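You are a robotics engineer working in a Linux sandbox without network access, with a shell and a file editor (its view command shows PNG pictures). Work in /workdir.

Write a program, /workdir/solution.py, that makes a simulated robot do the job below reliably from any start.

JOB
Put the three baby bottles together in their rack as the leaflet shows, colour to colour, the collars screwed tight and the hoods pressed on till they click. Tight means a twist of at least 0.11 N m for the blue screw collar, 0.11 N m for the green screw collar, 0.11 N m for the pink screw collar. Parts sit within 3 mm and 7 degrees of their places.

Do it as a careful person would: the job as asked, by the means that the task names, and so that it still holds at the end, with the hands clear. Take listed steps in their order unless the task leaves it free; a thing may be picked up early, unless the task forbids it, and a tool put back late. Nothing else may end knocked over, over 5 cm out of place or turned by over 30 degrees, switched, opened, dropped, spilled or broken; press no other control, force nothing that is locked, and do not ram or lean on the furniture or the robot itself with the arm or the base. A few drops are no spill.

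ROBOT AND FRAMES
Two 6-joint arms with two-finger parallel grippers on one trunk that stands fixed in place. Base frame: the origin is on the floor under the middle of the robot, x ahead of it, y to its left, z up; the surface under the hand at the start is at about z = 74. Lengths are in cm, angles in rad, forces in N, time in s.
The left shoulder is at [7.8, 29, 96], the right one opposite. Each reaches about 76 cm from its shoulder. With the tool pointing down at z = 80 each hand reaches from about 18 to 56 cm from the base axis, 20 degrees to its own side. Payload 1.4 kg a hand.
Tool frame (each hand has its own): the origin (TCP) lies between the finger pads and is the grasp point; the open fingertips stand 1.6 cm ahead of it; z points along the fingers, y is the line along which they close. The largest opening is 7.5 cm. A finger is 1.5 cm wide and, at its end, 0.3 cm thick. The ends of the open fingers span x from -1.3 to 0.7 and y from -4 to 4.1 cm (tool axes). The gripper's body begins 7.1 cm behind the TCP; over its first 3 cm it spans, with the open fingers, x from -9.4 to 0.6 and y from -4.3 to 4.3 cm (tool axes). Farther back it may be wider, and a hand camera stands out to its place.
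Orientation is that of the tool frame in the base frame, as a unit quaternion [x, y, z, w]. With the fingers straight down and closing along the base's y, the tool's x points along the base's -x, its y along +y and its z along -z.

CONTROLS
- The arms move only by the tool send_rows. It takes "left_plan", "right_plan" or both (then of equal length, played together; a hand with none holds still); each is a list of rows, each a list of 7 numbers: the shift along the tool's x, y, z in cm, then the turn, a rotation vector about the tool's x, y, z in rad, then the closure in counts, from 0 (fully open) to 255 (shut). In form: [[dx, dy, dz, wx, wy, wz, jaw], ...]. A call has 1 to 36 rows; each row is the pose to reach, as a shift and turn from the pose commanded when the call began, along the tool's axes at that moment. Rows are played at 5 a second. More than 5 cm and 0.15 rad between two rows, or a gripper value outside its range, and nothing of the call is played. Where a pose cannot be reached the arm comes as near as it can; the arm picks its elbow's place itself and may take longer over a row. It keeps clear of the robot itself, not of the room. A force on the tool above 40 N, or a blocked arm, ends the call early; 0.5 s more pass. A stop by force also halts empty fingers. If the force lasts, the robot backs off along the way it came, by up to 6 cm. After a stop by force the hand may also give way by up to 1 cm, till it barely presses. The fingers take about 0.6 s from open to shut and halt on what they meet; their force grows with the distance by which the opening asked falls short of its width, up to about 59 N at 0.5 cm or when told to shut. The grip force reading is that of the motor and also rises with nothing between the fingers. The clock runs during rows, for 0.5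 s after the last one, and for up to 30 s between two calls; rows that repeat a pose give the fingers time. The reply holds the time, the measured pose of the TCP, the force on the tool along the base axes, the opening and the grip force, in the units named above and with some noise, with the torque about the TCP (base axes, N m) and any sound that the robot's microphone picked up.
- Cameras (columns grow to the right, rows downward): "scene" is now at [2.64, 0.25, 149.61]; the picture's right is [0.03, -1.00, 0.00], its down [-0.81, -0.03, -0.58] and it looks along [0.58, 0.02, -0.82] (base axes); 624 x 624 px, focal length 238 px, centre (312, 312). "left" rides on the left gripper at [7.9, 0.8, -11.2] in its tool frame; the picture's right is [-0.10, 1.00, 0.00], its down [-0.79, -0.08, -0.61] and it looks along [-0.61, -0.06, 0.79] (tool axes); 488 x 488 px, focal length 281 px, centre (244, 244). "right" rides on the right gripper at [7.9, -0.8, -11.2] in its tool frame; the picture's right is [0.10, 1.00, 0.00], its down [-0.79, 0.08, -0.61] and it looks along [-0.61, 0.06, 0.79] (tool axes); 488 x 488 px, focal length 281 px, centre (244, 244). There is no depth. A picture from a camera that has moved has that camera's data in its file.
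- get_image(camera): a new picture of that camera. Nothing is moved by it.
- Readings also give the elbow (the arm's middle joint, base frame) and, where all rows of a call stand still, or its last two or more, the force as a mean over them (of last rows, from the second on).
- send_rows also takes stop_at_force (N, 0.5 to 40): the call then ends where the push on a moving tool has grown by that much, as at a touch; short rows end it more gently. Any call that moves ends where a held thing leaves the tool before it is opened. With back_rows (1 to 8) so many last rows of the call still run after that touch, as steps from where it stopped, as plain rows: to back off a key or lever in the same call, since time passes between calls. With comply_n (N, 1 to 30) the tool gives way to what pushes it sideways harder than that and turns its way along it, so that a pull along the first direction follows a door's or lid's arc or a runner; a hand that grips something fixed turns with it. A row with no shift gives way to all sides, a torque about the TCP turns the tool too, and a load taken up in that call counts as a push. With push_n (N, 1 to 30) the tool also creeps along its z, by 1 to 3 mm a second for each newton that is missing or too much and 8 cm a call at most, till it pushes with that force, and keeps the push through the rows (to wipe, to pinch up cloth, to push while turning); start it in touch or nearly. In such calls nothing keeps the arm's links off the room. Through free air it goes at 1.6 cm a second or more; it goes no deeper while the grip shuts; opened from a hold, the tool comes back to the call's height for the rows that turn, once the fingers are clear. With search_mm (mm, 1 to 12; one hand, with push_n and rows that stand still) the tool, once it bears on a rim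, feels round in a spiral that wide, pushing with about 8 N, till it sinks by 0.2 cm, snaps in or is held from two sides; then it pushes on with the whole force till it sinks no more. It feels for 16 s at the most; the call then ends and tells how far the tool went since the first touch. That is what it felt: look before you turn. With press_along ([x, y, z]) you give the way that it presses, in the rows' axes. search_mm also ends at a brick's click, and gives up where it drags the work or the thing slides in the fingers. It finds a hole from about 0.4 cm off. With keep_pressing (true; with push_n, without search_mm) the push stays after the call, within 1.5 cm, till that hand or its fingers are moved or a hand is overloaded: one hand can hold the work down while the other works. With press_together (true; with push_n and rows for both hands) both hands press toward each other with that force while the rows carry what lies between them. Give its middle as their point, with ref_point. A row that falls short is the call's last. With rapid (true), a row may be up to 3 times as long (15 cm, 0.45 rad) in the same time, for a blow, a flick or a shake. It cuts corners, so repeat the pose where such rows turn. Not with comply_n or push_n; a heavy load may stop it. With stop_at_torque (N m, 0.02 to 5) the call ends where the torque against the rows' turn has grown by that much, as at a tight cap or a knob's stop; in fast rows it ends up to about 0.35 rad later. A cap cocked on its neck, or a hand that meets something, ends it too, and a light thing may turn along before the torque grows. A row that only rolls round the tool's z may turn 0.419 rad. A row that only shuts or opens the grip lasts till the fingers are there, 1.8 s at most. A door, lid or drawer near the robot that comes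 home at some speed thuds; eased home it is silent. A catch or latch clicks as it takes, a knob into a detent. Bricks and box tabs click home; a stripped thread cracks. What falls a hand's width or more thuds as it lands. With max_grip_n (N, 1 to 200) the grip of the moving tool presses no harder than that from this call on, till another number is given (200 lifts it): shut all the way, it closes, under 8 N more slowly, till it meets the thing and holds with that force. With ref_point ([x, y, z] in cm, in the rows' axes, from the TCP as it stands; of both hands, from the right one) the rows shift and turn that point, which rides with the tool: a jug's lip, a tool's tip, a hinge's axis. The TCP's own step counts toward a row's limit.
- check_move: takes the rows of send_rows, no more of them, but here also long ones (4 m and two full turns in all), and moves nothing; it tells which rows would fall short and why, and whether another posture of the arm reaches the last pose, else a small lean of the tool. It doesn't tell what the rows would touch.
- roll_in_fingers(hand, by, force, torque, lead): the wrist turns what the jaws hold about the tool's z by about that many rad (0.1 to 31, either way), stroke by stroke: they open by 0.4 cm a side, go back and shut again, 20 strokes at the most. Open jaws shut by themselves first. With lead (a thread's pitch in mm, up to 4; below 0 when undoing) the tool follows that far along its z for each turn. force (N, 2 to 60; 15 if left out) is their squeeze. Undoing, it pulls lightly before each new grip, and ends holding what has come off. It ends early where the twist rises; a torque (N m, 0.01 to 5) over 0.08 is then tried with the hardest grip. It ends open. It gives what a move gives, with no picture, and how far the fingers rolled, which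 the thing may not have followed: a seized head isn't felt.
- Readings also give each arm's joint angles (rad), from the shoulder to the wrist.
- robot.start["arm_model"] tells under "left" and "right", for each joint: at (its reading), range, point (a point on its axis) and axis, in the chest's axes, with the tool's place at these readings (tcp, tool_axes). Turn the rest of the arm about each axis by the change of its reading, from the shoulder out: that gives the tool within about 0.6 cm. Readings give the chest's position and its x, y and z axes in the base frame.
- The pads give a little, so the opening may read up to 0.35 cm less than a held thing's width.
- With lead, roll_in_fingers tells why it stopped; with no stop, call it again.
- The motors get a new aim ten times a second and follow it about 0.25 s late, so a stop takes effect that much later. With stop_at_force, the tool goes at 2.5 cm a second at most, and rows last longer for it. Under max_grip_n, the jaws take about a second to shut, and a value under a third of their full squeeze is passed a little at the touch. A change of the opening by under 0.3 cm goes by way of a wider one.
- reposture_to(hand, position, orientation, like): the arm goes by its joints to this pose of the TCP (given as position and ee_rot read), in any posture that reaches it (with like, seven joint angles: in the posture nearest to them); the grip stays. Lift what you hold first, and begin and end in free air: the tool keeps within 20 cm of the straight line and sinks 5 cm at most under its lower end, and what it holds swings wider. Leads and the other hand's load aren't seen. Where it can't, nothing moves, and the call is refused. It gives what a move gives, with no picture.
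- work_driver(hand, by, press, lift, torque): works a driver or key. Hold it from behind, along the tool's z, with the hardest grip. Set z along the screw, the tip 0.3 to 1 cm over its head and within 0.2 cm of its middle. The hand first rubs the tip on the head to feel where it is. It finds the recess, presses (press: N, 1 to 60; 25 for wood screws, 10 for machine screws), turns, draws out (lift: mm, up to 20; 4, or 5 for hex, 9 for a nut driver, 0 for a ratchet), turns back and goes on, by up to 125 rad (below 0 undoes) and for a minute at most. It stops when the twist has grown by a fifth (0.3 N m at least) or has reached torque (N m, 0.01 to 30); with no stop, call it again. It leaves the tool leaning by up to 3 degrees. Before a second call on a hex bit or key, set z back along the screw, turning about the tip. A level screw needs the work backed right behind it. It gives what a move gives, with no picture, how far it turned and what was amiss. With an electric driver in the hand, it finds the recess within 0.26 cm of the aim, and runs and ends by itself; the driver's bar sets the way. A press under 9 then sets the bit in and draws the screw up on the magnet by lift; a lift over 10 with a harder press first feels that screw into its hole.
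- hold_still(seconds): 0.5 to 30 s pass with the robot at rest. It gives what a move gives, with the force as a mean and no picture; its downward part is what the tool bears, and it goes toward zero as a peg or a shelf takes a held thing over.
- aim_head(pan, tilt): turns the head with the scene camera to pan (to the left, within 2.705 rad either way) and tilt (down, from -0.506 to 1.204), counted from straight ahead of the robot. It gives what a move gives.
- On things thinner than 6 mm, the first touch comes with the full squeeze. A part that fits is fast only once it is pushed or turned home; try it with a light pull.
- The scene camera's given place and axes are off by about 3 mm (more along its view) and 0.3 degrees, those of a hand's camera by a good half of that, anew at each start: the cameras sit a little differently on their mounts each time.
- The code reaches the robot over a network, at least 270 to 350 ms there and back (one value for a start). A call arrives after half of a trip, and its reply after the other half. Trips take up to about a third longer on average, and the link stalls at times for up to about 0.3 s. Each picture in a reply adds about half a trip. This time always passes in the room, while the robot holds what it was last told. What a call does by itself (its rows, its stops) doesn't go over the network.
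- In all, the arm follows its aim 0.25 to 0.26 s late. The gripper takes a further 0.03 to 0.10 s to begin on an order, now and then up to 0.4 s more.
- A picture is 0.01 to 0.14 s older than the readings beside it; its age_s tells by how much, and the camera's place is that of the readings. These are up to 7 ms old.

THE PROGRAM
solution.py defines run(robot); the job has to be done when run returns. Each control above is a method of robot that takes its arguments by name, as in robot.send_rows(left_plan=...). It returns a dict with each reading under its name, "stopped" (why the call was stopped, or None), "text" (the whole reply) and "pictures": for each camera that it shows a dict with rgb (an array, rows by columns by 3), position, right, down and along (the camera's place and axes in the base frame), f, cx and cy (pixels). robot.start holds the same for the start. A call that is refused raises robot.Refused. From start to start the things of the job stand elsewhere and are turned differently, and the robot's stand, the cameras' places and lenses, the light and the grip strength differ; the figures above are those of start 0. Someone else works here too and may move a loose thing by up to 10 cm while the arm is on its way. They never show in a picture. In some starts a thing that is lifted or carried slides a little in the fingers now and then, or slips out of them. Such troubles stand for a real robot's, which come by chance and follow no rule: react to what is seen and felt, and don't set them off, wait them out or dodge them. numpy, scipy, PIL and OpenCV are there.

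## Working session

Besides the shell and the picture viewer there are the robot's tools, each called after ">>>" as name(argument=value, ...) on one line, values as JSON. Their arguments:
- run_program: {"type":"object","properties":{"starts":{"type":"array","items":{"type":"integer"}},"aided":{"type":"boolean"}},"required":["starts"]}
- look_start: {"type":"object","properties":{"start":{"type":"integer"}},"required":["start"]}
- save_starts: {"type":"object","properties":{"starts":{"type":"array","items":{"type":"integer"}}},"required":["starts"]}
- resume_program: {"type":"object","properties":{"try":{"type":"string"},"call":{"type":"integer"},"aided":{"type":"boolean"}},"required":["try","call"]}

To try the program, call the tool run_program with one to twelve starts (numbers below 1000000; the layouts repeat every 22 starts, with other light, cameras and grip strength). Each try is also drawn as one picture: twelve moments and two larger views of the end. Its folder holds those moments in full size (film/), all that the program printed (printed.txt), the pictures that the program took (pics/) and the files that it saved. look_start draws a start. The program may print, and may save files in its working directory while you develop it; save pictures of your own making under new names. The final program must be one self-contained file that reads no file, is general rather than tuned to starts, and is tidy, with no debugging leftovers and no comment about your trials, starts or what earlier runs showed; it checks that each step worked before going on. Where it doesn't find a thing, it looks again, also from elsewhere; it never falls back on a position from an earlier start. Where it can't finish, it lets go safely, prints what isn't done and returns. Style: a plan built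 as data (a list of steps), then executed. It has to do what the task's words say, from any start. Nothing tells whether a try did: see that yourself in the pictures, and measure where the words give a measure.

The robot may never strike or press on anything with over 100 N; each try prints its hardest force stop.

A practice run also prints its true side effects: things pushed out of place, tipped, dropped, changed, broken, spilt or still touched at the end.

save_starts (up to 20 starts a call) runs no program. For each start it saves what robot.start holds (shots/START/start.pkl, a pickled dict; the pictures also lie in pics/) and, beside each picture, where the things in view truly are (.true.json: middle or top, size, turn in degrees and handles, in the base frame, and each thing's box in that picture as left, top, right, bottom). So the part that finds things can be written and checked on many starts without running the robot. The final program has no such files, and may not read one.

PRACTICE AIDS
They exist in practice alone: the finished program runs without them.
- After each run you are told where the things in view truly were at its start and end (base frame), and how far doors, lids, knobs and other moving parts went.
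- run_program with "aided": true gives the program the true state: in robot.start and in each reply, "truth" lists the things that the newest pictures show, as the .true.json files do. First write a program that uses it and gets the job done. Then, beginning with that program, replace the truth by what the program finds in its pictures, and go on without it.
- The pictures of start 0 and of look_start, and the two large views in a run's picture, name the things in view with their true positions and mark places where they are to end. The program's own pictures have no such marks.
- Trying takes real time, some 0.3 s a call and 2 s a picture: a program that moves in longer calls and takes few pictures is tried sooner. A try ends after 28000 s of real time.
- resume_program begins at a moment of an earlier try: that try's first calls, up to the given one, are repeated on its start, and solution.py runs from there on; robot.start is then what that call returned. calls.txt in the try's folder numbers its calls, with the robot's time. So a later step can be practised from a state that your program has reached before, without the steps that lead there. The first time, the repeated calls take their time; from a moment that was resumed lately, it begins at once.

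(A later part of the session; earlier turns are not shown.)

```bash
cd /workdir && cat src/50_arm.py src/60_world.py
```

```text
# ---------------------------------------------------------------------------
# An arm: where its tool truly is, and how to move it in spite of its friction.
# ---------------------------------------------------------------------------

ERROR_SPREAD = np.r_[rad([0.7, 4, 5, 5, 1.0, 3.5]), [0.2] * 15, [0.15] * 3, [rad(0.5)] * 3]
STIFFNESS = np.array([72, 72, 72, 17.5, 9, 9.0])
STICK_SLIP = np.array([0.002, 0.004, 0.006, 0.003, 0.0025, 0.003])
SUBSETS = grid(*[(0, 1)] * 6)
SHOULDER = np.eye(6)[1]
OPEN = 7.5

# A joint trails its motor's reading by the play of its gear and by a share of the lead that the command has.
PLAY = np.array([0.00215, 0, 0, 0, 0, 0])
GIVE = np.array([0.05, 0.058, 0.02, 0.03, 0.08, 0.07])


class Arm:
    def __init__(self, robot, name, side):
        self.robot, self.name, self.side, self.partner = robot, name, side, None
        self.base = np.array([6.0, 30.0 * side, 96.0])
        self.error = np.zeros(len(ERROR_SPREAD))
        self.mount = Mount()
        self.held = self.work = None
        self.gripped = self.doubt = self.jaw = 0.0
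        self.reading = self.command = self.play = np.zeros(6)
        self.extra_lead, self.lessons = np.zeros((2, 2, 6))
        self.read(robot.start, lost=True)
        self.seen_at = self.q
        self.camera = inv(forward(self.base, self.reading)) @ camera_pose(robot.start["pictures"][name])
        self.spheres = np.vstack([HAND_SPHERES, [8.4, 0.8 * side, -11.9, 1.75]])
        self.extremes = np.vstack([grid([0.7, -0.8], [-0.38, 0.38], [1.6], [0]), grid([-9], [-3.6, 3.6], [-6.4], [1.1]), self.spheres[-1]])

    def read(self, reply, lost=False):
        """Take in a reply; lost means that the robot has put the measured pose in place of its command."""
        angles = np.delete(reply[self.name + "_joint angles"], 2)
        q = (angles - [0, 0, 0, 0, np.pi / 2, 0]) * [-self.side, 1, 1, 1, -self.side, -self.side]
        J = jacobian(self.base, q)[:3]
        q += J.T @ np.linalg.solve(J @ J.T + 400 * np.eye(3), reply[self.name + "_position"] - pos(forward(self.base, q)))
        self.play, self.reading = np.clip(self.play + q - self.reading, -PLAY, PLAY), q
        if lost:
            self.command, self.adrift = q, True
        self.q = q - self.play - GIVE * (self.command - q)
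        self.width = reply[self.name + "_grip_width"]
        self.force = np.array(reply[self.name + "_wrist_force"])
        self.torque = np.array(reply[self.name + "_wrist_torque"])
        if self.work and ("snap" in reply["text"] or "click" in reply["text"]):
            self.work.clicked = True

    # The tool's true pose follows from offsets of the joints, a smooth field and a local rest.

    def error_prior(self):
        """The offsets of the joints mostly turn the tool: in the usual posture they shift it little."""
        cov = np.diag(ERROR_SPREAD ** 2)
        link = np.pad(jacobian(self.base, np.array([0, 0.3, 1.75, 1.05, 0, 0]))[:3], ((0, 0), (0, len(cov) - 6)))
        return cov - cov @ link.T @ np.linalg.solve(link @ cov @ link.T + 0.4 ** 2 * np.eye(3), link @ cov)

    def field(self, q):
        M = np.zeros(q.shape[:-1] + (6, len(ERROR_SPREAD) - 6))
        terms = [1 + 0 * q[..., 0], q[..., 0] + 0.3 * self.side, 2 * (q[..., 1:4].sum(-1) - 2.6), q[..., 4], q[..., 2] - 1.4]
        M[..., :3, :-6] = np.concatenate([axes(rot(2, q[..., 0])) * term[..., None, None] for term in terms], -1)
        M[..., -6:] = np.eye(6)
        return M

    def error_map(self, q):
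        return np.concatenate([jacobian(self.base, q + self.error[:6]), self.field(q)], -1)

    def nudge(self, d):
        self.error = self.error + d

    def age(self, estimate):
        """The local rest holds only near the posture where it was seen."""
        moved = difference(forward(self.base, self.seen_at), forward(self.base, self.q))
        keep = np.ones(len(self.error))
        keep[-6:] = np.exp(-(0.3 + norm(moved[:3]) + 20 * norm(moved[3:])) / 25)
        self.error = self.error * keep
        estimate.loosen(self, ERROR_SPREAD * np.sqrt(1 - keep ** 2), keep)
        self.seen_at = self.q

    def tool(self, q=None):
        q = self.q if q is None else q
        return displaced(forward(self.base, q + self.error[:6]), self.field(q) @ self.error[6:])

    def solve(self, T):
        """The joint angles at which the tool truly is at T, and their margin."""
        q, margin = backward(self.base, T)
        for _ in range(2):
            q, margin = backward(self.base, displaced(T, -self.field(q) @ self.error[6:]))
            q = q - self.error[:6]
        return q, np.minimum(margin, slack(q))

    def links(self, q):
        """Spheres along the upper arm, the forearm and the wrist."""
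        joints = skeleton(self.base, q + self.error[:6])
        spots = [(0, 0.6, 4.5), (0, 0.8, 4.5), (0, 1, 6.5), (1, 0.2, 6.5), (1, 0.4, 5.5), (1, 0.6, 5), (1, 0.8, 4.5), (1, 1, 5), (2, 0.6, 4.5), (2, 1, 4)]
        return np.stack([joints[..., k, :] * (1 - t) + joints[..., k + 1, :] * t for k, t, _ in spots], -2), np.array([r for *_, r in spots])

    def send(self, commands, jaws=None, **options):
        """Play commanded joint angles."""
        jaws = [self.jaw] * len(commands) if jaws is None else jaws
        rows, last = [], self.command
        for q, jaw in zip(np.clip(commands, JOINT_LOW + [0, 0, 0.3, 0, 0, 0], JOINT_HIGH), jaws):
            step = difference(forward(self.base, last), forward(self.base, q))
            pieces = int(max(norm(step[:3]) / 4.6, norm(step[3:]) / 0.14)) + 1
            rows += [(last + (q - last) * k / pieces, jaw) for k in range(1, pieces + 1)]
            last = q
        for start in range(0, len(rows), 36):
            joints, jaws = zip(*rows[start:start + 36])
            steps = inv(forward(self.base, self.command)) @ forward(self.base, np.array(joints))
            plan = np.c_[pos(steps), turn_vector(axes(steps)), jaws].tolist()
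            reply = self.robot.send_rows(**{self.name + "_plan": plan}, **options)
            self.command, self.jaw = joints[-1], jaws[-1]
            stopped = reply["stopped"] or ("short by" in reply["text"] and "out of reach")
            self.read(reply, lost=bool(stopped))
            if stopped:
                self.partner.read(reply, lost=True)
                raise Trouble(f"the {self.name} arm was stopped: {stopped}")

    def anchor(self):
        """Where the robot's command is known only roughly, set it anew."""
        if self.adrift:
            pose, self.command, self.adrift = forward(self.base, self.reading), self.reading, False
            self.read(self.robot.reposture_to(hand=self.name, position=pos(pose).tolist(), orientation=Rotation.from_matrix(axes(pose)).as_quat().tolist()))

    def lead(self, q, heading):
        """How far ahead of each joint its command has to be for it to slide that way (0: to stay put)."""
        reach = norm(skeleton(0, q)[:, :2])
        friction = np.array([5.9, max(14, 0.66 * reach[2]), 16.5, 12.5 + 0.7 * abs(reach[3] - reach[2]), 11.5 + 6 * abs(q[4]), 13.8])
        sag = np.array([0, -2.5, -4, 0.5, 0, 0])
        back, ahead = self.extra_lead
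        return (sag + heading * friction) * (1 + GIVE) / 1000 + heading * PLAY + (back * (1 - heading) + ahead * (1 + heading)) / 2

    def load(self, q, force):
        """How far beyond q the command has to lie for the TCP to push with this force."""
        return np.asarray(force) @ jacobian(self.base, q + self.error[:6])[..., :3, :] * (1 + GIVE) / STIFFNESS / 100

    def follow(self, path, load=0.0, jaws=None, rest=1, free=True):
        """Move the joints along path; from a short, free move, learn what lead they turned out to need."""
        before, last, heading, commands = self.q, self.q, np.zeros(6), []
        far = abs(path[-1] - before).max() > 0.25
        if far:
            self.extra_lead, self.lessons = 0.6 * self.extra_lead, 0 * self.lessons
        for q in path:
            moving = abs(q - last) > 0.0008
            heading, last = np.where(moving, np.sign(q - last), heading), np.where(moving, q, last)
            commands.append(q + self.lead(q, heading))
        commands = list(np.array(commands) + load)
        self.send(commands + commands[-1:] * rest, None if jaws is None else list(jaws) + list(jaws[-1:]) * rest)
        if free and not far:
            driven, stuck = np.array([heading < 0, heading > 0]), abs(self.q - before) < 0.3 * abs(path[-1] - before)
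            gain = np.where(stuck, 0.65, np.maximum(1 / (1.5 + self.lessons), 0.3))
            self.extra_lead = np.clip(self.extra_lead + driven * gain * np.clip(path[-1] - self.q, -0.012, 0.012), -0.02, 0.02)
            self.lessons = self.lessons + driven

    def joint_path(self, waypoints):
        """Rows through joint waypoints, easing in and out."""
        waypoints = np.vstack([self.q, waypoints])
        dense = np.vstack([np.linspace(a, b, 12, endpoint=False) for a, b in zip(waypoints[:-1], waypoints[1:])] + [waypoints[-1:]])
        poses = forward(self.base, dense)
        steps = difference(poses[:-1], poses[1:])
        length = np.r_[0, np.cumsum(np.maximum(norm(steps[:, :3]) / 4.2, norm(steps[:, 3:]) / 0.125) + 1e-6)]
        pace = np.ones(int(length[-1]) + 2)
        pace[[0, -1]] = 0.5
        marks = np.cumsum(pace) / pace.sum() * length[-1]
        return np.stack([np.interp(marks, length, column) for column in dense.T], 1)

    def straight(self, goal, step=1.0):
        """Joint angles along the straight way from the tool's pose to goal, slowing down at the end."""
        start = self.tool()
        d = difference(start, goal)
        pace = np.r_[np.ones(int(max(norm(d[:3]) / step, norm(d[3:]) / 0.1)) + 1), 0.55, 0.2]
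        path, margin = self.solve(displaced(start, d * (np.cumsum(pace) / pace.sum())[:, None]))
        if margin.min() < 0:
            raise Trouble("the way is out of reach")
        return path

    def withdraw(self, way):
        """Shift the tool by way, or by as much of that as is within reach."""
        path, margin = self.solve(shift(np.linspace(0, 1, 3 + int(norm(way) / 1.2))[1:, None] * way) @ self.tool())
        path = path[np.cumprod(margin > 0.02) > 0]
        if len(path):
            self.follow(path)

    def settle(self, goal, tolerance, height, tries, point=(0, 0, 0), way=UP, free=True):
        """Creep up on goal with as few joints as will bring a point of the tool there; a miss along way counts as height."""
        weights = np.diag(1 / np.array([tolerance, tolerance, height, rad(2), rad(2), rad(5)]))
        weights[:2, 2] = -way[:2] / way[2] / tolerance
        for _ in range(tries):
            here = self.tool() @ shift(point)
            miss = weights @ difference(here, goal @ shift(point))
            if norm(miss) < 1:
                break
            J = weights @ difference(here, self.tool(self.q + 1e-4 * np.eye(6)) @ shift(point)).T / 1e-4
            parts = J * SUBSETS[:, None]
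            moves = np.linalg.solve(np.swapaxes(parts, 1, 2) @ parts + 300 * np.eye(6), (miss @ parts)[..., None])[..., 0]
            cost = norm(miss - moves @ J.T) ** 2 + SUBSETS @ ((J * STICK_SLIP) ** 2).sum(0)
            cost[slack(self.q + moves) < 0.02] = np.inf
            if not SUBSETS[cost.argmin()].any():
                break
            self.follow(self.q + moves[cost.argmin()] * np.array([[0.6], [1]]), rest=0, free=free)

    def arc(self, point):
        """How a point of the tool shifts as the shoulder alone turns, and that turn, for each cm that the point rises."""
        way = np.diff(pos(self.tool(self.q + np.outer([0, 1e-4], SHOULDER)) @ shift(point)), axis=0)[0]
        return way / way[2], 1e-4 / way[2] * SHOULDER

    def dip(self, point, depths):
        """Lower a point of the tool through these depths by the shoulder alone, till it bears on something."""
        start, turn = self.q[1], self.arc(point)[1][1]
        for k, depth in enumerate(depths):
            before = self.q[1]
            self.follow(self.q + np.outer([0.6, 1], SHOULDER) * (start - depth * turn - before), rest=0, free=False)
            if k and (before - self.q[1]) / turn < 0.4 * (depth - depths[k - 1]):
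                break

    def jaw_for(self, width):
        return float(np.clip(255 * (1 - (width - 0.05) / OPEN), 0, 255))

    def close(self, force):
        """Shut the fingers on whatever lies between them; a part that shifts under them may halt the first go."""
        for _ in range(2):
            with suppress(Trouble):
                return self.send([self.command] * 2, [255] * 2, max_grip_n=force)

    def open(self, width):
        """Open the fingers where the hand stands; the robot then takes the measured pose for its command."""
        self.send([self.reading])
        self.command, self.adrift = self.reading, True
        self.send([self.command] * 2, [self.jaw_for(width)] * 2)
# ---------------------------------------------------------------------------
# The world: the things, the room round them and ways that keep clear of both.
# ---------------------------------------------------------------------------

PLATFORM = Thing("platform", shift(3.5, 0, 60), pieces=[Piece(Slab(25, 88, 30))])
ON_TABLE = np.array([1, 1, 0.02, 0.003, 0.003, 0.02])
FAR = 4.0


class World:
    def __init__(self, robot):
        self.robot = robot
        self.estimate = Estimate()
        self.arms = [Arm(robot, "left", 1), Arm(robot, "right", -1)]
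        self.arms[0].partner, self.arms[1].partner = self.arms[::-1]
        self.head = Mount()
        self.things, self.furniture, self.room, self.walls = [], [], [PLATFORM], []
        self.random = np.random.default_rng(0)
        self.estimate.reset(self.head, np.r_[0.3, 0.3, 0.4, rad([0.3] * 3)])
        for arm in self.arms:
            self.estimate.reset(arm, arm.error_prior())
            self.estimate.reset(arm.mount, np.r_[[0.15] * 3, rad([0.17] * 3)])

    def add(self, thing, spread):
        self.things.append(thing)
        self.estimate.reset(thing, thing.scatter(spread))
        return thing

    def leeway(self, thing, spread):
        """The spread as it goes for a loose part: on the level, its height and its tilt are known."""
        return spread * ([1, 1, 0.2, 0.1, 0.1, 1] if on_the_level(thing.shape, thing.local, self.furniture) else 1)

    def furnish(self, view):
        """Find the rack, the two boards and the leaflet, and fence off the side wall; whether the rack was seen."""
        rings = [Piece(RING, (0, (1 - k) * RING_PITCH, 0), colour) for k, colour in enumerate(COLOURS)]
        rack = Thing("rack", shift(48, 0, TABLE), pieces=[Piece(PLATE)] + rings)
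        if find_flat(view, rack, 26) < 0.2:
            return False
        self.rack = self.add(rack, 0.3 * ON_TABLE)
        self.furniture = [rack]
        for side in (1, -1):
            posts = [Piece(POST, (k * POST_PITCH, 0, 0)) for k in (-1, 0, 1) if side > 0]
            board = Thing("board", rack.local @ shift(0, 30 * side, 0), pieces=[Piece(BOARD, body="board")] + posts)
            if find_flat(view, board, 10) > 0.2:
                self.furniture.append(self.add(board, 0.3 * ON_TABLE))
        fit = Fit(view, self.things, self.estimate)
        fit.refine((2, 2))
        fit.commit()
        self.walls = [(np.array([0, -1.0, 0]), -rack.local[1, 3] - 63)]
        self.leaflet = Thing("leaflet", rack.local @ shift(19.5, 0, 0.2) @ rot(1, rad(-61)) @ shift(15, 0, 0), pieces=[Piece(LEAFLET)])
        find_flat(view, self.leaflet, 18, 0.35)
        self.room.append(self.leaflet)
        return True

    def spots(self, step, margin=0):
        """Points all over the table round the furniture, but for those behind the leaflet."""
        spots = apply(self.rack.local, grid(np.arange(-24 - 2 * margin, 35 + margin, step), np.arange(-62 - 4 * margin, 62 + 3 * margin, step), [0]))
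        behind = apply(inv(self.leaflet.local), spots)
        return spots[(behind[:, 0] < -LEAFLET.half[0] - 0.5) | (abs(behind[:, 1]) > LEAFLET.half[1] + 1)]

    def view(self, arm=None):
        name = arm.name if arm else "scene"
        if arm:
            arm.age(self.estimate)
        return View(self.robot.get_image(camera=name)["pictures"][name], arm.mount if arm else self.head, arm)

    def align(self, view, doubted):
        """Fit a hand's picture; the doubted thing and others whose places are vague are searched for on their own."""
        fit = Fit(view, self.things, self.estimate)
        vague = [thing for thing in fit.things if thing is doubted or (thing.kind in SHAPES and len(fit.outlines[thing][0]) > 12 and
                 np.trace(self.estimate.of(thing)[:3, :3]) * view.scale(thing.middle()) ** 2 > 25)]
        fit.find_hand()
        fit.refine((4, 3), leave_out=vague)
        for thing in vague:
            fit.find_thing(thing)
        fit.refine((3, 3))
        fit.trace()
        fit.refine((2, 2), least=0.3)
        return fit

    def second_guess(self, fit, doubted, item, cov, merit, flip=np.eye(4)):
        """Fit the picture again with item freer by cov, or the doubted thing flipped, and keep that fit if it is clearly better."""
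        found, before = fit.total, self.estimate.cov.copy()
        fit.nudge(-found)
        if doubted:
            doubted.local = doubted.local @ flip
        self.estimate.loosen(item, cov)
        wider = self.align(fit.view, doubted)
        if merit(wider) > merit(fit) + 0.12:
            return wider
        wider.nudge(-wider.total)
        if doubted:
            doubted.local = doubted.local @ inv(flip)
        self.estimate.cov = before
        fit.nudge(found)
        return fit

    def look(self, arm, thing=None, spread=None, wider=(), either_way=False):
        """Correct the estimate by a picture. A thing may have moved by spread; if it matches poorly, by a wider one, or it is upside down."""
        def match(fit):
            return fit.support[thing]

        if thing:
            self.estimate.loosen(thing, thing.scatter(spread))
        fit = self.align(self.view(arm), thing)
        if fit.quality() < 0.55:
            cov = 0.5 * arm.error_prior() + np.diag(np.r_[np.zeros(21), [0.4] * 3, [0.02] * 3] ** 2)
            fit = self.second_guess(fit, thing, arm, cov, Fit.quality)
        if either_way and match(fit) < 0.8:
            fit = self.second_guess(fit, thing, thing, thing.scatter(spread), match, shift(0, 0, thing.shape.height) @ rot(0, np.pi))
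        for spread, enough in zip(wider, (0.78, 0.5)):
            if match(fit) < enough:
                fit = self.second_guess(fit, thing, thing, thing.scatter(spread), match)
        fit.commit()
        return fit

    def clearances(self, arm, q, width, held=None, ignore=()):
        """Gaps (cm) at the postures q: a column for the floor and one for each obstacle near; held are points in the tool's frame."""
        fingers = finger_points(FINGER_POINTS, width)
        hand = np.vstack([fingers, arm.spheres[:, :3]] + ([] if held is None else [held]))
        centres, sizes = arm.links(q)
        points = np.concatenate([apply(arm.tool(q), hand), centres], 1)
        radii = np.r_[np.zeros(len(fingers)), arm.spheres[:, 3], np.zeros(len(hand) - len(fingers) - len(arm.spheres)), sizes]
        gaps = [(points[..., 2] - TABLE - radii).min(1)]
        gaps += [(points @ normal - offset - radii * np.where(radii > 4, 1.5, 1)).min(1) for normal, offset in self.walls]
        low, high = points.min((0, 1)), points.max((0, 1))
        for thing in self.things + self.room:
            if thing.holder or thing in ignore:
                continue
            gap = np.full(len(q), FAR)
            for piece in thing.pieces:
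                shape, pose = piece.shape, thing.pose() @ piece.offset
                middle = apply(pose, shape.middle[None])[0]
                box = (abs(axes(pose)) @ shape.half if isinstance(shape, Slab) else shape.reach) + FAR
                if (middle + box + 6.5 > low).all() and (middle - box - 6.5 < high).all():
                    which, point = np.nonzero(abs(points[..., 2] - middle[2]) - radii < np.max(box * UP))
                    near = (abs(points[which, point] - middle) - radii[point, None] < box).all(1)
                    which, point = which[near], point[near]
                    column = gaps[0] if thing in self.furniture and piece is thing.pieces[0] else gap
                    np.minimum.at(column, which, shape.distance(apply(inv(pose), points[which, point])) - radii[point])
            if gap.min() < FAR:
                gaps.append(gap)
        return np.minimum(np.stack(gaps, 1), FAR)

    def apart(self, arm, q):
        """The gap between an arm at the postures q and the other arm."""
        def bulk(arm, q):
            centres, sizes = arm.links(q)
            hand = apply(forward(arm.base, q), np.array([[0, 0, -1], [-4.4, 0, -7], [-4.4, 0, -14], [7, 0, -12]]))
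            return np.concatenate([centres, hand], -2), np.r_[sizes, 5, 7, 4, 3.5]

        (mine, r), (theirs, s) = bulk(arm, q), bulk(arm.partner, arm.partner.q)
        return (norm(mine[:, :, None] - theirs) - r[:, None] - s).min((1, 2))

    def route(self, arm, goal, width):
        """Joint waypoints to goal that keep the arm and what it holds clear of everything."""
        held = apply(arm.held.local, arm.held.shape.skin) if arm.held else None
        ends = self.clearances(arm, np.array([arm.q, goal]), width, held).min(1)

        def shortfall(way):
            way = np.vstack([arm.q, way])
            counts = [int(abs((b - a) * [60, 50, 45, 25, 20, 12]).sum() / 2.5) + 2 for a, b in zip(way[:-1], way[1:])]
            q = np.vstack([np.linspace(a, b, n) for a, b, n in zip(way[:-1], way[1:], counts)])
            tcp = pos(forward(arm.base, q))
            needed = np.minimum(2.5, np.minimum(ends[0] + 0.2 * norm(tcp - tcp[0]), ends[1] + 0.2 * norm(tcp - tcp[-1])) - 0.25)
            gaps = np.minimum(self.clearances(arm, q, width, held).min(1), self.apart(arm, q) - 1)
            return max((needed - gaps).max(), 0)

        def raised(q, height):
            lifted, margin = arm.solve(shift(0, 0, height) @ arm.tool(q))
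            return lifted if margin > 0.05 else q - height / 55 * np.array([0, 1, 0, 0, 0, 0])

        ways = [[goal]]
        for a, b in sorted(grid([0, 4, 8, 13, 19], [0, 4, 8, 13, 19]).tolist(), key=sum)[1:]:
            ways.append([raised(arm.q, a)] * (a > 0) + [raised(goal, b)] * (b > 0) + [goal])
        for _ in range(40):
            a, b = raised(arm.q, self.random.uniform(3, 15)), raised(goal, self.random.uniform(3, 15))
            via = (a + b) / 2 + self.random.normal(size=6) * [0.15, 0.3, 0.3, 0.3, 0.3, 0.5] - [0, 0.25, 0, 0, 0, 0]
            ways.append([a, np.clip(via, JOINT_LOW + [0, 0.1, 0.6, 0.1, 0.1, 0.1], JOINT_HIGH - 0.1), b, goal])
        tried = []
        for way in ways:
            tried.append(shortfall(way))
            if tried[-1] == 0:
                return way
        if min(tried) > 0.7:
            raise Trouble("no free way was found")
        return ways[int(np.argmin(tried))]

    def travel(self, arm, goal, width=None):
        """Go to a posture (or a pose of the tool) by a free way, the fingers opening to width meanwhile."""
        if goal.ndim == 2:
            goal, margin = arm.solve(goal)
            if margin < 0:
                raise Trouble("the place is out of reach")
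        arm.anchor()
        path = arm.joint_path(self.route(arm, goal, max(arm.width, width or 0)))
        jaws = None if width is None else [arm.jaw] * (len(path) // 3) + [arm.jaw_for(width)] * (len(path) - len(path) // 3)
        arm.follow(path, jaws=jaws)

    def park(self, arm):
        posture = np.array([0.1 * arm.side, -0.45, 1.55, 1.35, 0, 0])
        if abs(arm.q - posture).max() > 0.1:
            self.travel(arm, posture)

    def peer(self, arm, target, far, lean, turn):
        """Look at a point from about this distance, lean and side (degrees); None if no free posture does."""
        choices = grid(np.arange(-20, 71, 5), np.arange(-60, 61, 15), far * np.array([0.85, 1, 1.15]))
        out, camera = target - arm.base, np.array([7.9, 0.8 * arm.side, -11.2])
        tools = (shift(target) @ rot(2, np.arctan2(out[1], out[0]) + rad(choices[:, 1])) @ rot(1, np.pi - rad(choices[:, 0]))
                 @ shift(-camera - choices[:, 2:] * unit(np.array([-0.3, -0.03 * arm.side, 0.95]))))
        q, margin = arm.solve(tools)
        order = np.argsort(abs(choices - [lean, turn, far]) @ [1, 0.7, 115 / far])
        for k in order[(margin[order] > 0.1) & (tools[order, 2, 3] > TABLE + 10)]:
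            if self.clearances(arm, q[k:k + 1], OPEN).min() > 3.5 and self.apart(arm, q[k:k + 1])[0] > 3:
                self.travel(arm, q[k], OPEN)
                return self.look(arm)

    def attach(self, arm, thing, spread):
        """A part goes with the fingers, which have pushed it to their middle."""
        local = inv(arm.tool()) @ thing.local
        thing.local = shift(0, local[1, 2] * (pos(local) @ local[:3, 2]) - local[1, 3], 0) @ local
        thing.holder, arm.held, arm.gripped = arm, thing, arm.width
        self.estimate.reset(thing, thing.scatter(spread))

    def detach(self, arm, pose, spread):
        thing = arm.held
        thing.local, thing.holder, arm.held = pose, None, None
        self.estimate.reset(thing, thing.scatter(spread))
```

```bash
cd /workdir && cat src/45_find.py src/40_fit.py; cat tmp/ov.sh tmp/seg.sh tmp/sum.sh
```

```text
# ---------------------------------------------------------------------------
# Finding the furniture and the loose parts in pictures.
# ---------------------------------------------------------------------------

RING_PITCH, POST_PITCH = 9.3, 9.5

# The ways in which a part can rest: the tilt of its axis (degrees) and how unlikely that is.
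STANCES = {
    "bottle": [(0, 0), (90, 0.02), (180, 0.05)],
    "tube": [(78.5, 0), (180, 0.05)],
    "insert": [(0, 0), (180, 0.01), (85, 0.04)],
    "teat": [(0, 0), (106, 0.04)],
    "collar": [(0, 0), (180, 0.04), (90, 0.04)],
    "hood": [(0, 0), (180, 0.07), (90, 0.06)],
}


def find_flat(view, thing, span, turn_span=0.1):
    """Slide and turn a piece of furniture, within these spans, to where the picture shows it best."""
    for blur, step, turn in ((2.5, 1.0, 0.07), (1.3, 0.4, 0.025), (0.7, 0.15, 0.008)):
        points, tangents, tints = view.outline(thing, spacing=3)
        normals = view.normals(apply(thing.local, points), tangents @ axes(thing.local).T)[1]
        steps, turns = (size * np.arange(-round(limit / size), round(limit / size) + 1) for size, limit in ((step, span), (turn, turn_span)))
        poses = displaced(thing.local, grid(steps, steps, [0], [0], [0], turns))
        scores = np.concatenate([view.agreement(view.project(apply(part, points)), normals, tints, blur).mean(1)
                                 for part in np.array_split(poses, 1 + len(poses) // 400)])
        thing.local, span, turn_span = poses[scores.argmax()], 2 * step, turn
    return scores.max()


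def floor_under(points, furniture):
    """The height of the table, or of the board or plate on it, under each point."""
    floor = np.full(points.shape[:-1], TABLE)
    for thing in furniture:
        inside = (abs(apply(inv(thing.local), points)[..., :2]) < thing.shape.half[:2]).all(-1)
        floor[inside] = TABLE + thing.shape.height
    return floor


def rested(shape, poses, furniture):
    """The poses, raised or lowered till the shape just touches the floor."""
    points = apply(poses, np.vstack([shape.rims, shape.skin]))
    return shift(0, 0, (floor_under(points, furniture) - points[..., 2]).max(-1)) @ poses


def on_the_level(shape, poses, furniture):
    feet = apply(poses, shape.rims[::3])
    return np.ptp(floor_under(feet + 0.4 * unit(feet - feet.mean(-2, keepdims=True)), furniture), axis=-1) == 0


def settled(kind, poses, furniture):
    """The poses as the floor would have them: clear of any step, a part takes one of its stances."""
    shape, stances, axis = SHAPES[kind], rad([tilt for tilt, _ in STANCES[kind]]), poses[..., :3, 2]
    centre, tilt = shift(0, 0, shape.ball[0]), angle_between(axis, UP)
    turn = (stances[abs(tilt[..., None] - stances).argmin(-1)] - tilt) * on_the_level(shape, poses, furniture)
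    moves = np.concatenate([0 * axis, unit(np.cross(UP, axis)) * turn[..., None]], -1)
    return rested(shape, displaced(poses @ centre, moves) @ inv(centre), furniture)


def stance_poses(kind):
    """Every resting attitude of a part, with its ball at the origin, and how unlikely each is."""
    rows = np.array([(heading, rad(tilt), odds) for tilt, odds in STANCES[kind]
                     for heading in np.linspace(0, 2 * np.pi, 24 if 0 < tilt < 180 else 1, endpoint=False)])
    return rot(2, rows[:, 0]) @ rot(1, rows[:, 1]) @ shift(0, 0, -SHAPES[kind].ball[0]), rows[:, 2]


class Finder:
    """Looks for loose parts in a few pictures; known things hide what lies behind them."""

    def __init__(self, views, furniture, known, spots):
        self.views, self.furniture, self.known = views, furniture, list(known)
        self.spots = spots + UP * (floor_under(spots, furniture) - spots[:, 2])[:, None]
        self.random = np.random.default_rng(0)

    def blobs(self, thing, height):
        """How much a ball of the thing's tint seems to float at this height over each spot."""
        centres, tints = self.spots + height * UP, thing.pieces[0].tints
        tint = tints[BAND if thing.shape.band else BODY].astype("f4")
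        turns = np.linspace(0, 2 * np.pi, 12, endpoint=False)
        normals = np.stack([np.cos(turns), np.sin(turns)], 1)
        total, weights = np.zeros(len(centres)), np.full(len(centres), 2.0)
        for view in self.views:
            shown = np.flatnonzero(view.shows(centres))
            if len(shown):
                scale, pixels = view.scale(centres[shown]), view.project(centres[shown])[:, None]
                rim = thing.shape.ball[1] * scale[:, None, None] * normals
                like = likeness(norm(view.blurred(2.5)[1] - tint), tint).astype("f4")
                filled = sum(share * view.sample(like, pixels + part * rim) for part, share in ((0.45, 0.35), (0.8, 0.35), (1.4, -0.7)))
                rimmed = view.agreement(pixels + rim, normals, tints[BODY], view.blur_for(centres[shown].mean(0), 0.2 * thing.shape.ball[1]))
                total[shown] += np.minimum(scale, 8) * (filled + rimmed).mean(1)
                weights[shown] += np.minimum(scale, 8)
        return total / weights

    def witnesses(self, point):
        """The pictures that show a point best."""
        around = point + grid([-2, 2], [-2, 2], [0])
        worth = [(view.shows(around) & ~view.hidden(around, self.known)).mean() ** 2 * min(view.scale(point), 10) for view in self.views]
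        return [self.views[k] for k in np.argsort(worth)[::-1][:3] if worth[k] > 0.2 * max(worth)]

    def scores(self, thing, poses, views, length, slide=0):
        """The mean agreement of the thing's edges at each of some poses close to its own."""
        total, count = np.zeros(len(poses)), 12.0
        for view in views:
            points, tangents, tints = view.outline(thing, self.known, 3.0 if length < 0.3 else 4.5)
            if len(points):
                normals = view.normals(apply(thing.local, points), tangents @ axes(thing.local).T)[1]
                slides = grid(*[np.arange(-slide, slide + 1)] * 2) * 0.08 * view.scale(thing.middle())
                pixels = view.project(apply(poses, points)) + slides[:, None, None]
                weights = np.where(tints.any(1), 1, 0.5)
                total += (view.agreement(pixels, normals, tints, view.blur_for(thing.middle(), length)) @ weights).max(0)
                count += weights.sum()
        return total / count

    def polish(self, thing, views):
        """Shift and tilt a thing on the floor till it fits best; it prefers to lie low."""
        centre = shift(0, 0, thing.shape.ball[0])
        for size, length in ((1, 0.35), (0.6, 0.35), (0.5, 0.18), (0.25, 0.18)):
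            moves = self.random.normal(size=(90, 6)) * size * [0.4, 0.4, 0, 0.12, 0.12, 0.1] * np.minimum(np.arange(90), 1)[:, None]
            moves[::2, 3:5] = 0
            poses = settled(thing.kind, displaced(thing.local @ centre, moves) @ inv(centre), self.furniture)
            thing.local = poses[(self.scores(thing, poses, views, length) - 0.12 * pos(poses @ centre)[:, 2]).argmax()]
        return self.score(thing, views)

    def score(self, thing, views):
        return self.scores(thing, thing.local[None], views, 0.15, slide=3)[0]

    def taken(self, points, radius):
        """Whether a ball of this radius at each point would sit in a known thing."""
        taken = np.zeros(points.shape[:-1], bool)
        for thing in self.known:
            for piece in thing.pieces:
                if isinstance(piece.shape, Lathe):
                    height, size = piece.shape.ball or (2.0, piece.shape.radius)
                    local = apply(inv(thing.pose() @ piece.offset), points.reshape(-1, 3)).reshape(points.shape)
                    taken |= (norm(local - height * UP) < 0.7 * (size + radius)) | piece.shape.holds(local)
        return taken

    def best_at(self, kind, colour, centres):
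        """The best fit of a part whose ball is about over the centre given for each of its stances, with its score."""
        views, trials = self.witnesses(centres.mean(0) + 2 * UP), []
        for attitude, odds, centre in zip(*stance_poses(kind), centres):
            thing = Thing(kind, rested(SHAPES[kind], shift(centre) @ attitude, self.furniture), colour)
            poses = shift(grid(*[np.arange(-2, 3) * 0.2 * thing.shape.ball[1]] * 2, [0])) @ thing.local
            scores = self.scores(thing, poses, views, 0.35)
            thing.local = poses[scores.argmax()]
            trials.append((scores.max() - odds, odds, thing))
        trials = sorted(trials, key=lambda trial: -trial[0])[:4]
        return max(((self.polish(thing, views) - odds, thing) for score, odds, thing in trials if score >= trials[0][0] - 0.08),
                   key=lambda trial: trial[0])

    def band_fits(self, thing):
        """Whether the thing's band, if it has one, shows the thing's own colour."""
        if not thing.shape.band:
            return True
        points, tint = apply(thing.local, Lathe.circles([(thing.shape.radius + 0.02, np.mean(thing.shape.band))], 0.4)), np.zeros(2)
        for view in self.witnesses(thing.middle()):
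            tint += (view.shows(points) & ~view.hidden(points, self.known + [thing])) @ view.sample(view.tones, view.project(points))[:, 1:]
        return thing.colour == max(COLOURS, key=lambda colour: unit(np.array(TINTS[colour])) @ tint)

    def find(self, kind, colour, count=1, least=0.36):
        """Up to count parts of one sort."""
        probe, trials = Thing(kind, np.eye(4), colour), []
        heights = np.round(-apply(stance_poses(kind)[0], probe.shape.rims)[..., 2].min(1) * 2) / 2
        maps = {height: self.blobs(probe, height) * ~self.taken(self.spots + height * UP, probe.shape.ball[1]) for height in set(heights)}
        best = np.max(list(maps.values()), 0)
        for _ in range(6 + 4 * count):
            if best.max() < 0.05 or sum(score > 0.58 for score, _ in trials) >= count:
                break
            near = np.flatnonzero(norm((self.spots - self.spots[best.argmax()])[:, :2]) < 2.5)
            best[near] = 0
            score, thing = self.best_at(kind, colour, self.spots[[near[maps[height][near].argmax()] for height in heights]])
            ball = thing.point(thing.shape.ball[0])
            rivals = [trial for trial in trials if norm(trial[1].point(thing.shape.ball[0]) - ball) < 1.5 * thing.shape.ball[1]
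                      or norm(trial[1].middle() - thing.middle()) < 2]
            if score > max([least] + [rival for rival, _ in rivals]) and not self.taken(ball, thing.shape.ball[1]) and self.band_fits(thing):
                trials = [trial for trial in trials if trial not in rivals] + [(score, thing)]
        trials.sort(key=lambda trial: -trial[0])
        self.known += [thing for _, thing in trials[:count]]
        return [thing for _, thing in trials[:count]]
class Fit:
    """Brings the estimate into line with one picture."""

    def __init__(self, view, things, estimate):
        self.view, self.estimate = view, estimate
        self.things = [thing for thing in things if thing.holder in (None, view.arm)]
        self.total = np.zeros(len(estimate.cov))
        self.information = np.zeros_like(estimate.cov)
        self.support, self.count, self.outlines = Counter(), Counter(), {}
        self.random = np.random.default_rng(0)
        self.trace()

    def trace(self, things=None):
        for thing in things or self.things:
            self.outlines[thing] = self.view.outline(thing, self.things)

    def edges(self, thing):
        points, tangents, tints = self.outlines[thing]
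        pose = thing.pose()
        return apply(pose, points), tangents @ axes(pose).T, tints

    def nudge(self, d):
        self.total = self.total + d
        self.estimate.nudge(d)
        self.view.locate()

    def search(self, cov, pixels_at, normals, tints, blurs=(5, 2.5, 1.3)):
        """The displacement, drawn from cov, under which edges agree best with the picture."""
        values, vectors = np.linalg.eigh(cov)
        root = vectors * np.sqrt(np.maximum(values, 0))
        spread = norm(pixels_at(root.T) - pixels_at(np.zeros((1, 6)))).mean(1)
        best = np.zeros((1, 6))
        for k, blur in enumerate(blurs):
            if blur > 1.5 * spread.max() and k < len(blurs) - 1:
                continue
            first = len(best) == 1
            count = int(np.clip(25 * np.prod(1 + 1.5 * spread / blur), 100, 2500)) if first else 400
            noise = self.random.normal(size=(count, 6)) * (1.3 if first else np.minimum(0.7, 0.8 * blur / (spread + 1e-9)))
            trial = np.vstack([best, best[np.arange(count) % len(best)] + noise])
            score = np.concatenate([self.view.agreement(pixels_at(part @ root.T), normals, tints, blur).mean(1)
                                    for part in np.array_split(trial, 1 + count // 400)])
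            best = trial[np.argsort((trial ** 2).sum(1) * 0.004 / blur - score)[:8]]
        return root @ best[0]

    def take(self, item, link, d):
        """Nudge everything as is likeliest if link @ item's error is d."""
        block = self.estimate.blocks[item]
        cross = self.estimate.cov[:, block] @ link.T
        self.nudge(cross @ np.linalg.solve(link @ cross[block], d))

    def find_hand(self, leave_out=()):
        view = self.view
        found = [self.edges(thing) for thing in self.things if not thing.holder and thing not in leave_out]
        points, tangents, tints = (column[::1 + len(column) // 350] for column in map(np.vstack, zip(*found)))
        if len(points) > 20:
            link, camera = view.arm.error_map(view.q), view.given @ view.mount.offset
            d = self.search(link @ self.estimate.of(view.arm) @ link.T, lambda d: view.project(points, displaced(view.tool, d) @ camera),
                            view.normals(points, tangents)[1], tints)
            self.take(view.arm, link, d)
            self.trace()

    def find_thing(self, thing):
        points, _, tints = self.outlines[thing]
        if len(points) > 8:
            parent = self.view.tool if thing.holder else np.eye(4)
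            d = self.search(self.estimate.of(thing), lambda d: self.view.project(apply(parent @ displaced(thing.local, d), points)),
                            self.view.normals(*self.edges(thing)[:2])[1], tints)
            self.take(thing, np.eye(6), d)
            self.trace([thing])

    def measure(self, thing, points, tangents, tints, reach):
        """Normal equations from the edges of one thing (None: the fingers)."""
        view, blocks = self.view, self.estimate.blocks
        pixels, normals = view.normals(points, tangents)
        miss, strength = view.find_edges(pixels, normals, tints, reach)
        pull = np.c_[normals * view.f, -(normals * (pixels - view.centre)).sum(1)] @ axes(view.pose).T
        pull /= ((points - view.eye) @ view.pose[:3, 2])[:, None]

        def about(origin, frame=np.eye(4)):
            return np.c_[pull @ axes(frame), np.cross(points - origin, pull) @ axes(frame)]

        columns = {view.mount: -about(view.eye, view.tool @ view.given)}
        if thing:
            columns[thing] = about(pos(thing.pose()), view.tool if thing.holder else np.eye(4))
            if view.arm and not thing.holder:
                columns[view.arm] = -about(pos(view.tool)) @ view.arm.error_map(view.q)
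        weight = (strength > 0.02) / (1 + (miss / (0.3 * reach)) ** 2) ** 2 * min(1, 40 / len(miss)) / 0.6 ** 2
        # The edges of one thing err together by a part of a pixel, and most so in the size that they give it.
        middle = points.mean(0)
        shared = about(middle, along(middle, unit(middle - view.eye)))
        shared *= np.array([0.2, 0.2, 0.7 if thing and thing.kind in SHAPES else 0.25, 0.2, 0.2, 0.2]) / (np.sqrt((shared ** 2).mean(0)) + 1e-6)
        J = np.c_[np.hstack(list(columns.values())), miss]
        rest = J - shared @ np.linalg.solve((shared.T * weight) @ shared + np.eye(6), (shared.T * weight) @ J)
        self.support[thing], self.count[thing] = ((abs(rest[:, -1]) < 1.2) & (strength > 0.025)).mean(), len(miss)
        normal = (J[:, :-1].T * weight) @ rest
        return np.r_[tuple(blocks[item] for item in columns)], normal[:, :-1], normal[:, -1]

    def refine(self, reaches, leave_out=(), least=0.0):
        view, cov = self.view, self.estimate.cov
        for reach in reaches:
            found = [(thing, *self.edges(thing)) for thing in self.things if thing not in leave_out]
            if view.arm and not view.arm.held and view.width > 2.2:
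                points, tangents = along_line(FINGER_OUTLINE, 0.2)
                found.append((None, apply(view.tool, finger_points(points, view.width)), finger_points(tangents, 0) @ axes(view.tool).T,
                              np.zeros((2 * len(points), 2))))
            self.information, slope = np.zeros_like(cov), np.zeros(len(cov))
            for thing, points, tangents, tints in found:
                if len(points) >= 6:
                    index, information, pull = self.measure(thing, points, tangents, tints, reach)
                    if self.support[thing] >= least:
                        self.information[np.ix_(index, index)] += information
                        slope[index] += pull
            total = cov @ np.linalg.solve(np.eye(len(cov)) + self.information @ cov, slope + self.information @ self.total)
            self.nudge(total - self.total)

    def quality(self):
        """The share of the expected edges that were found."""
        seen = [thing for thing in self.things if not thing.holder]
        return (10 + sum(self.support[thing] * self.count[thing] for thing in seen)) / (10 + sum(self.count[thing] for thing in seen))

    def commit(self):
        cov = self.estimate.cov
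        cov = cov @ np.linalg.inv(np.eye(len(cov)) + self.information @ cov)
        self.estimate.cov = (cov + cov.T) / 2
#!/bin/bash
# overview of a run between call numbers
bash /workdir/tmp/seg.sh $1 $2 $3 ${4:-170} | grep -E "^(STEP|TROUBLE|PICK|SET_|FOUND)|closed|ENTER|!!|TAKEN|sits|seek" | grep -v "heard: snap"
#!/bin/bash
# seg.sh run from to : compact log between call numbers
awk -v a=$2 -v b=$3 '{ if (match($0,/#[0-9]+/)) n=substr($0,RSTART+1,RLENGTH-1)+0; if (n>=a && n<=b) print }' runs/$1/log.txt | sed -E 's/ F \[[^]]*\] T \[[^]]*\]//; s/ dw \[[^]]*\]//; s/ t=[0-9.]+//; s/  +/ /g; s/\[ /[/g; s/ \]/]/g' | cut -c1-${4:-200}
#!/bin/bash
for d in /workdir/runs/$1*; do echo "== $(basename $d) $(grep ^END $d/log.txt)"; grep -E "^(TROUBLE|CRASH)|!!|FLIP.*TAKEN" $d/log.txt | grep -v "heard: snap" | sed -E 's/  +/ /g' | cut -c1-150 | head -${2:-14}; done
```

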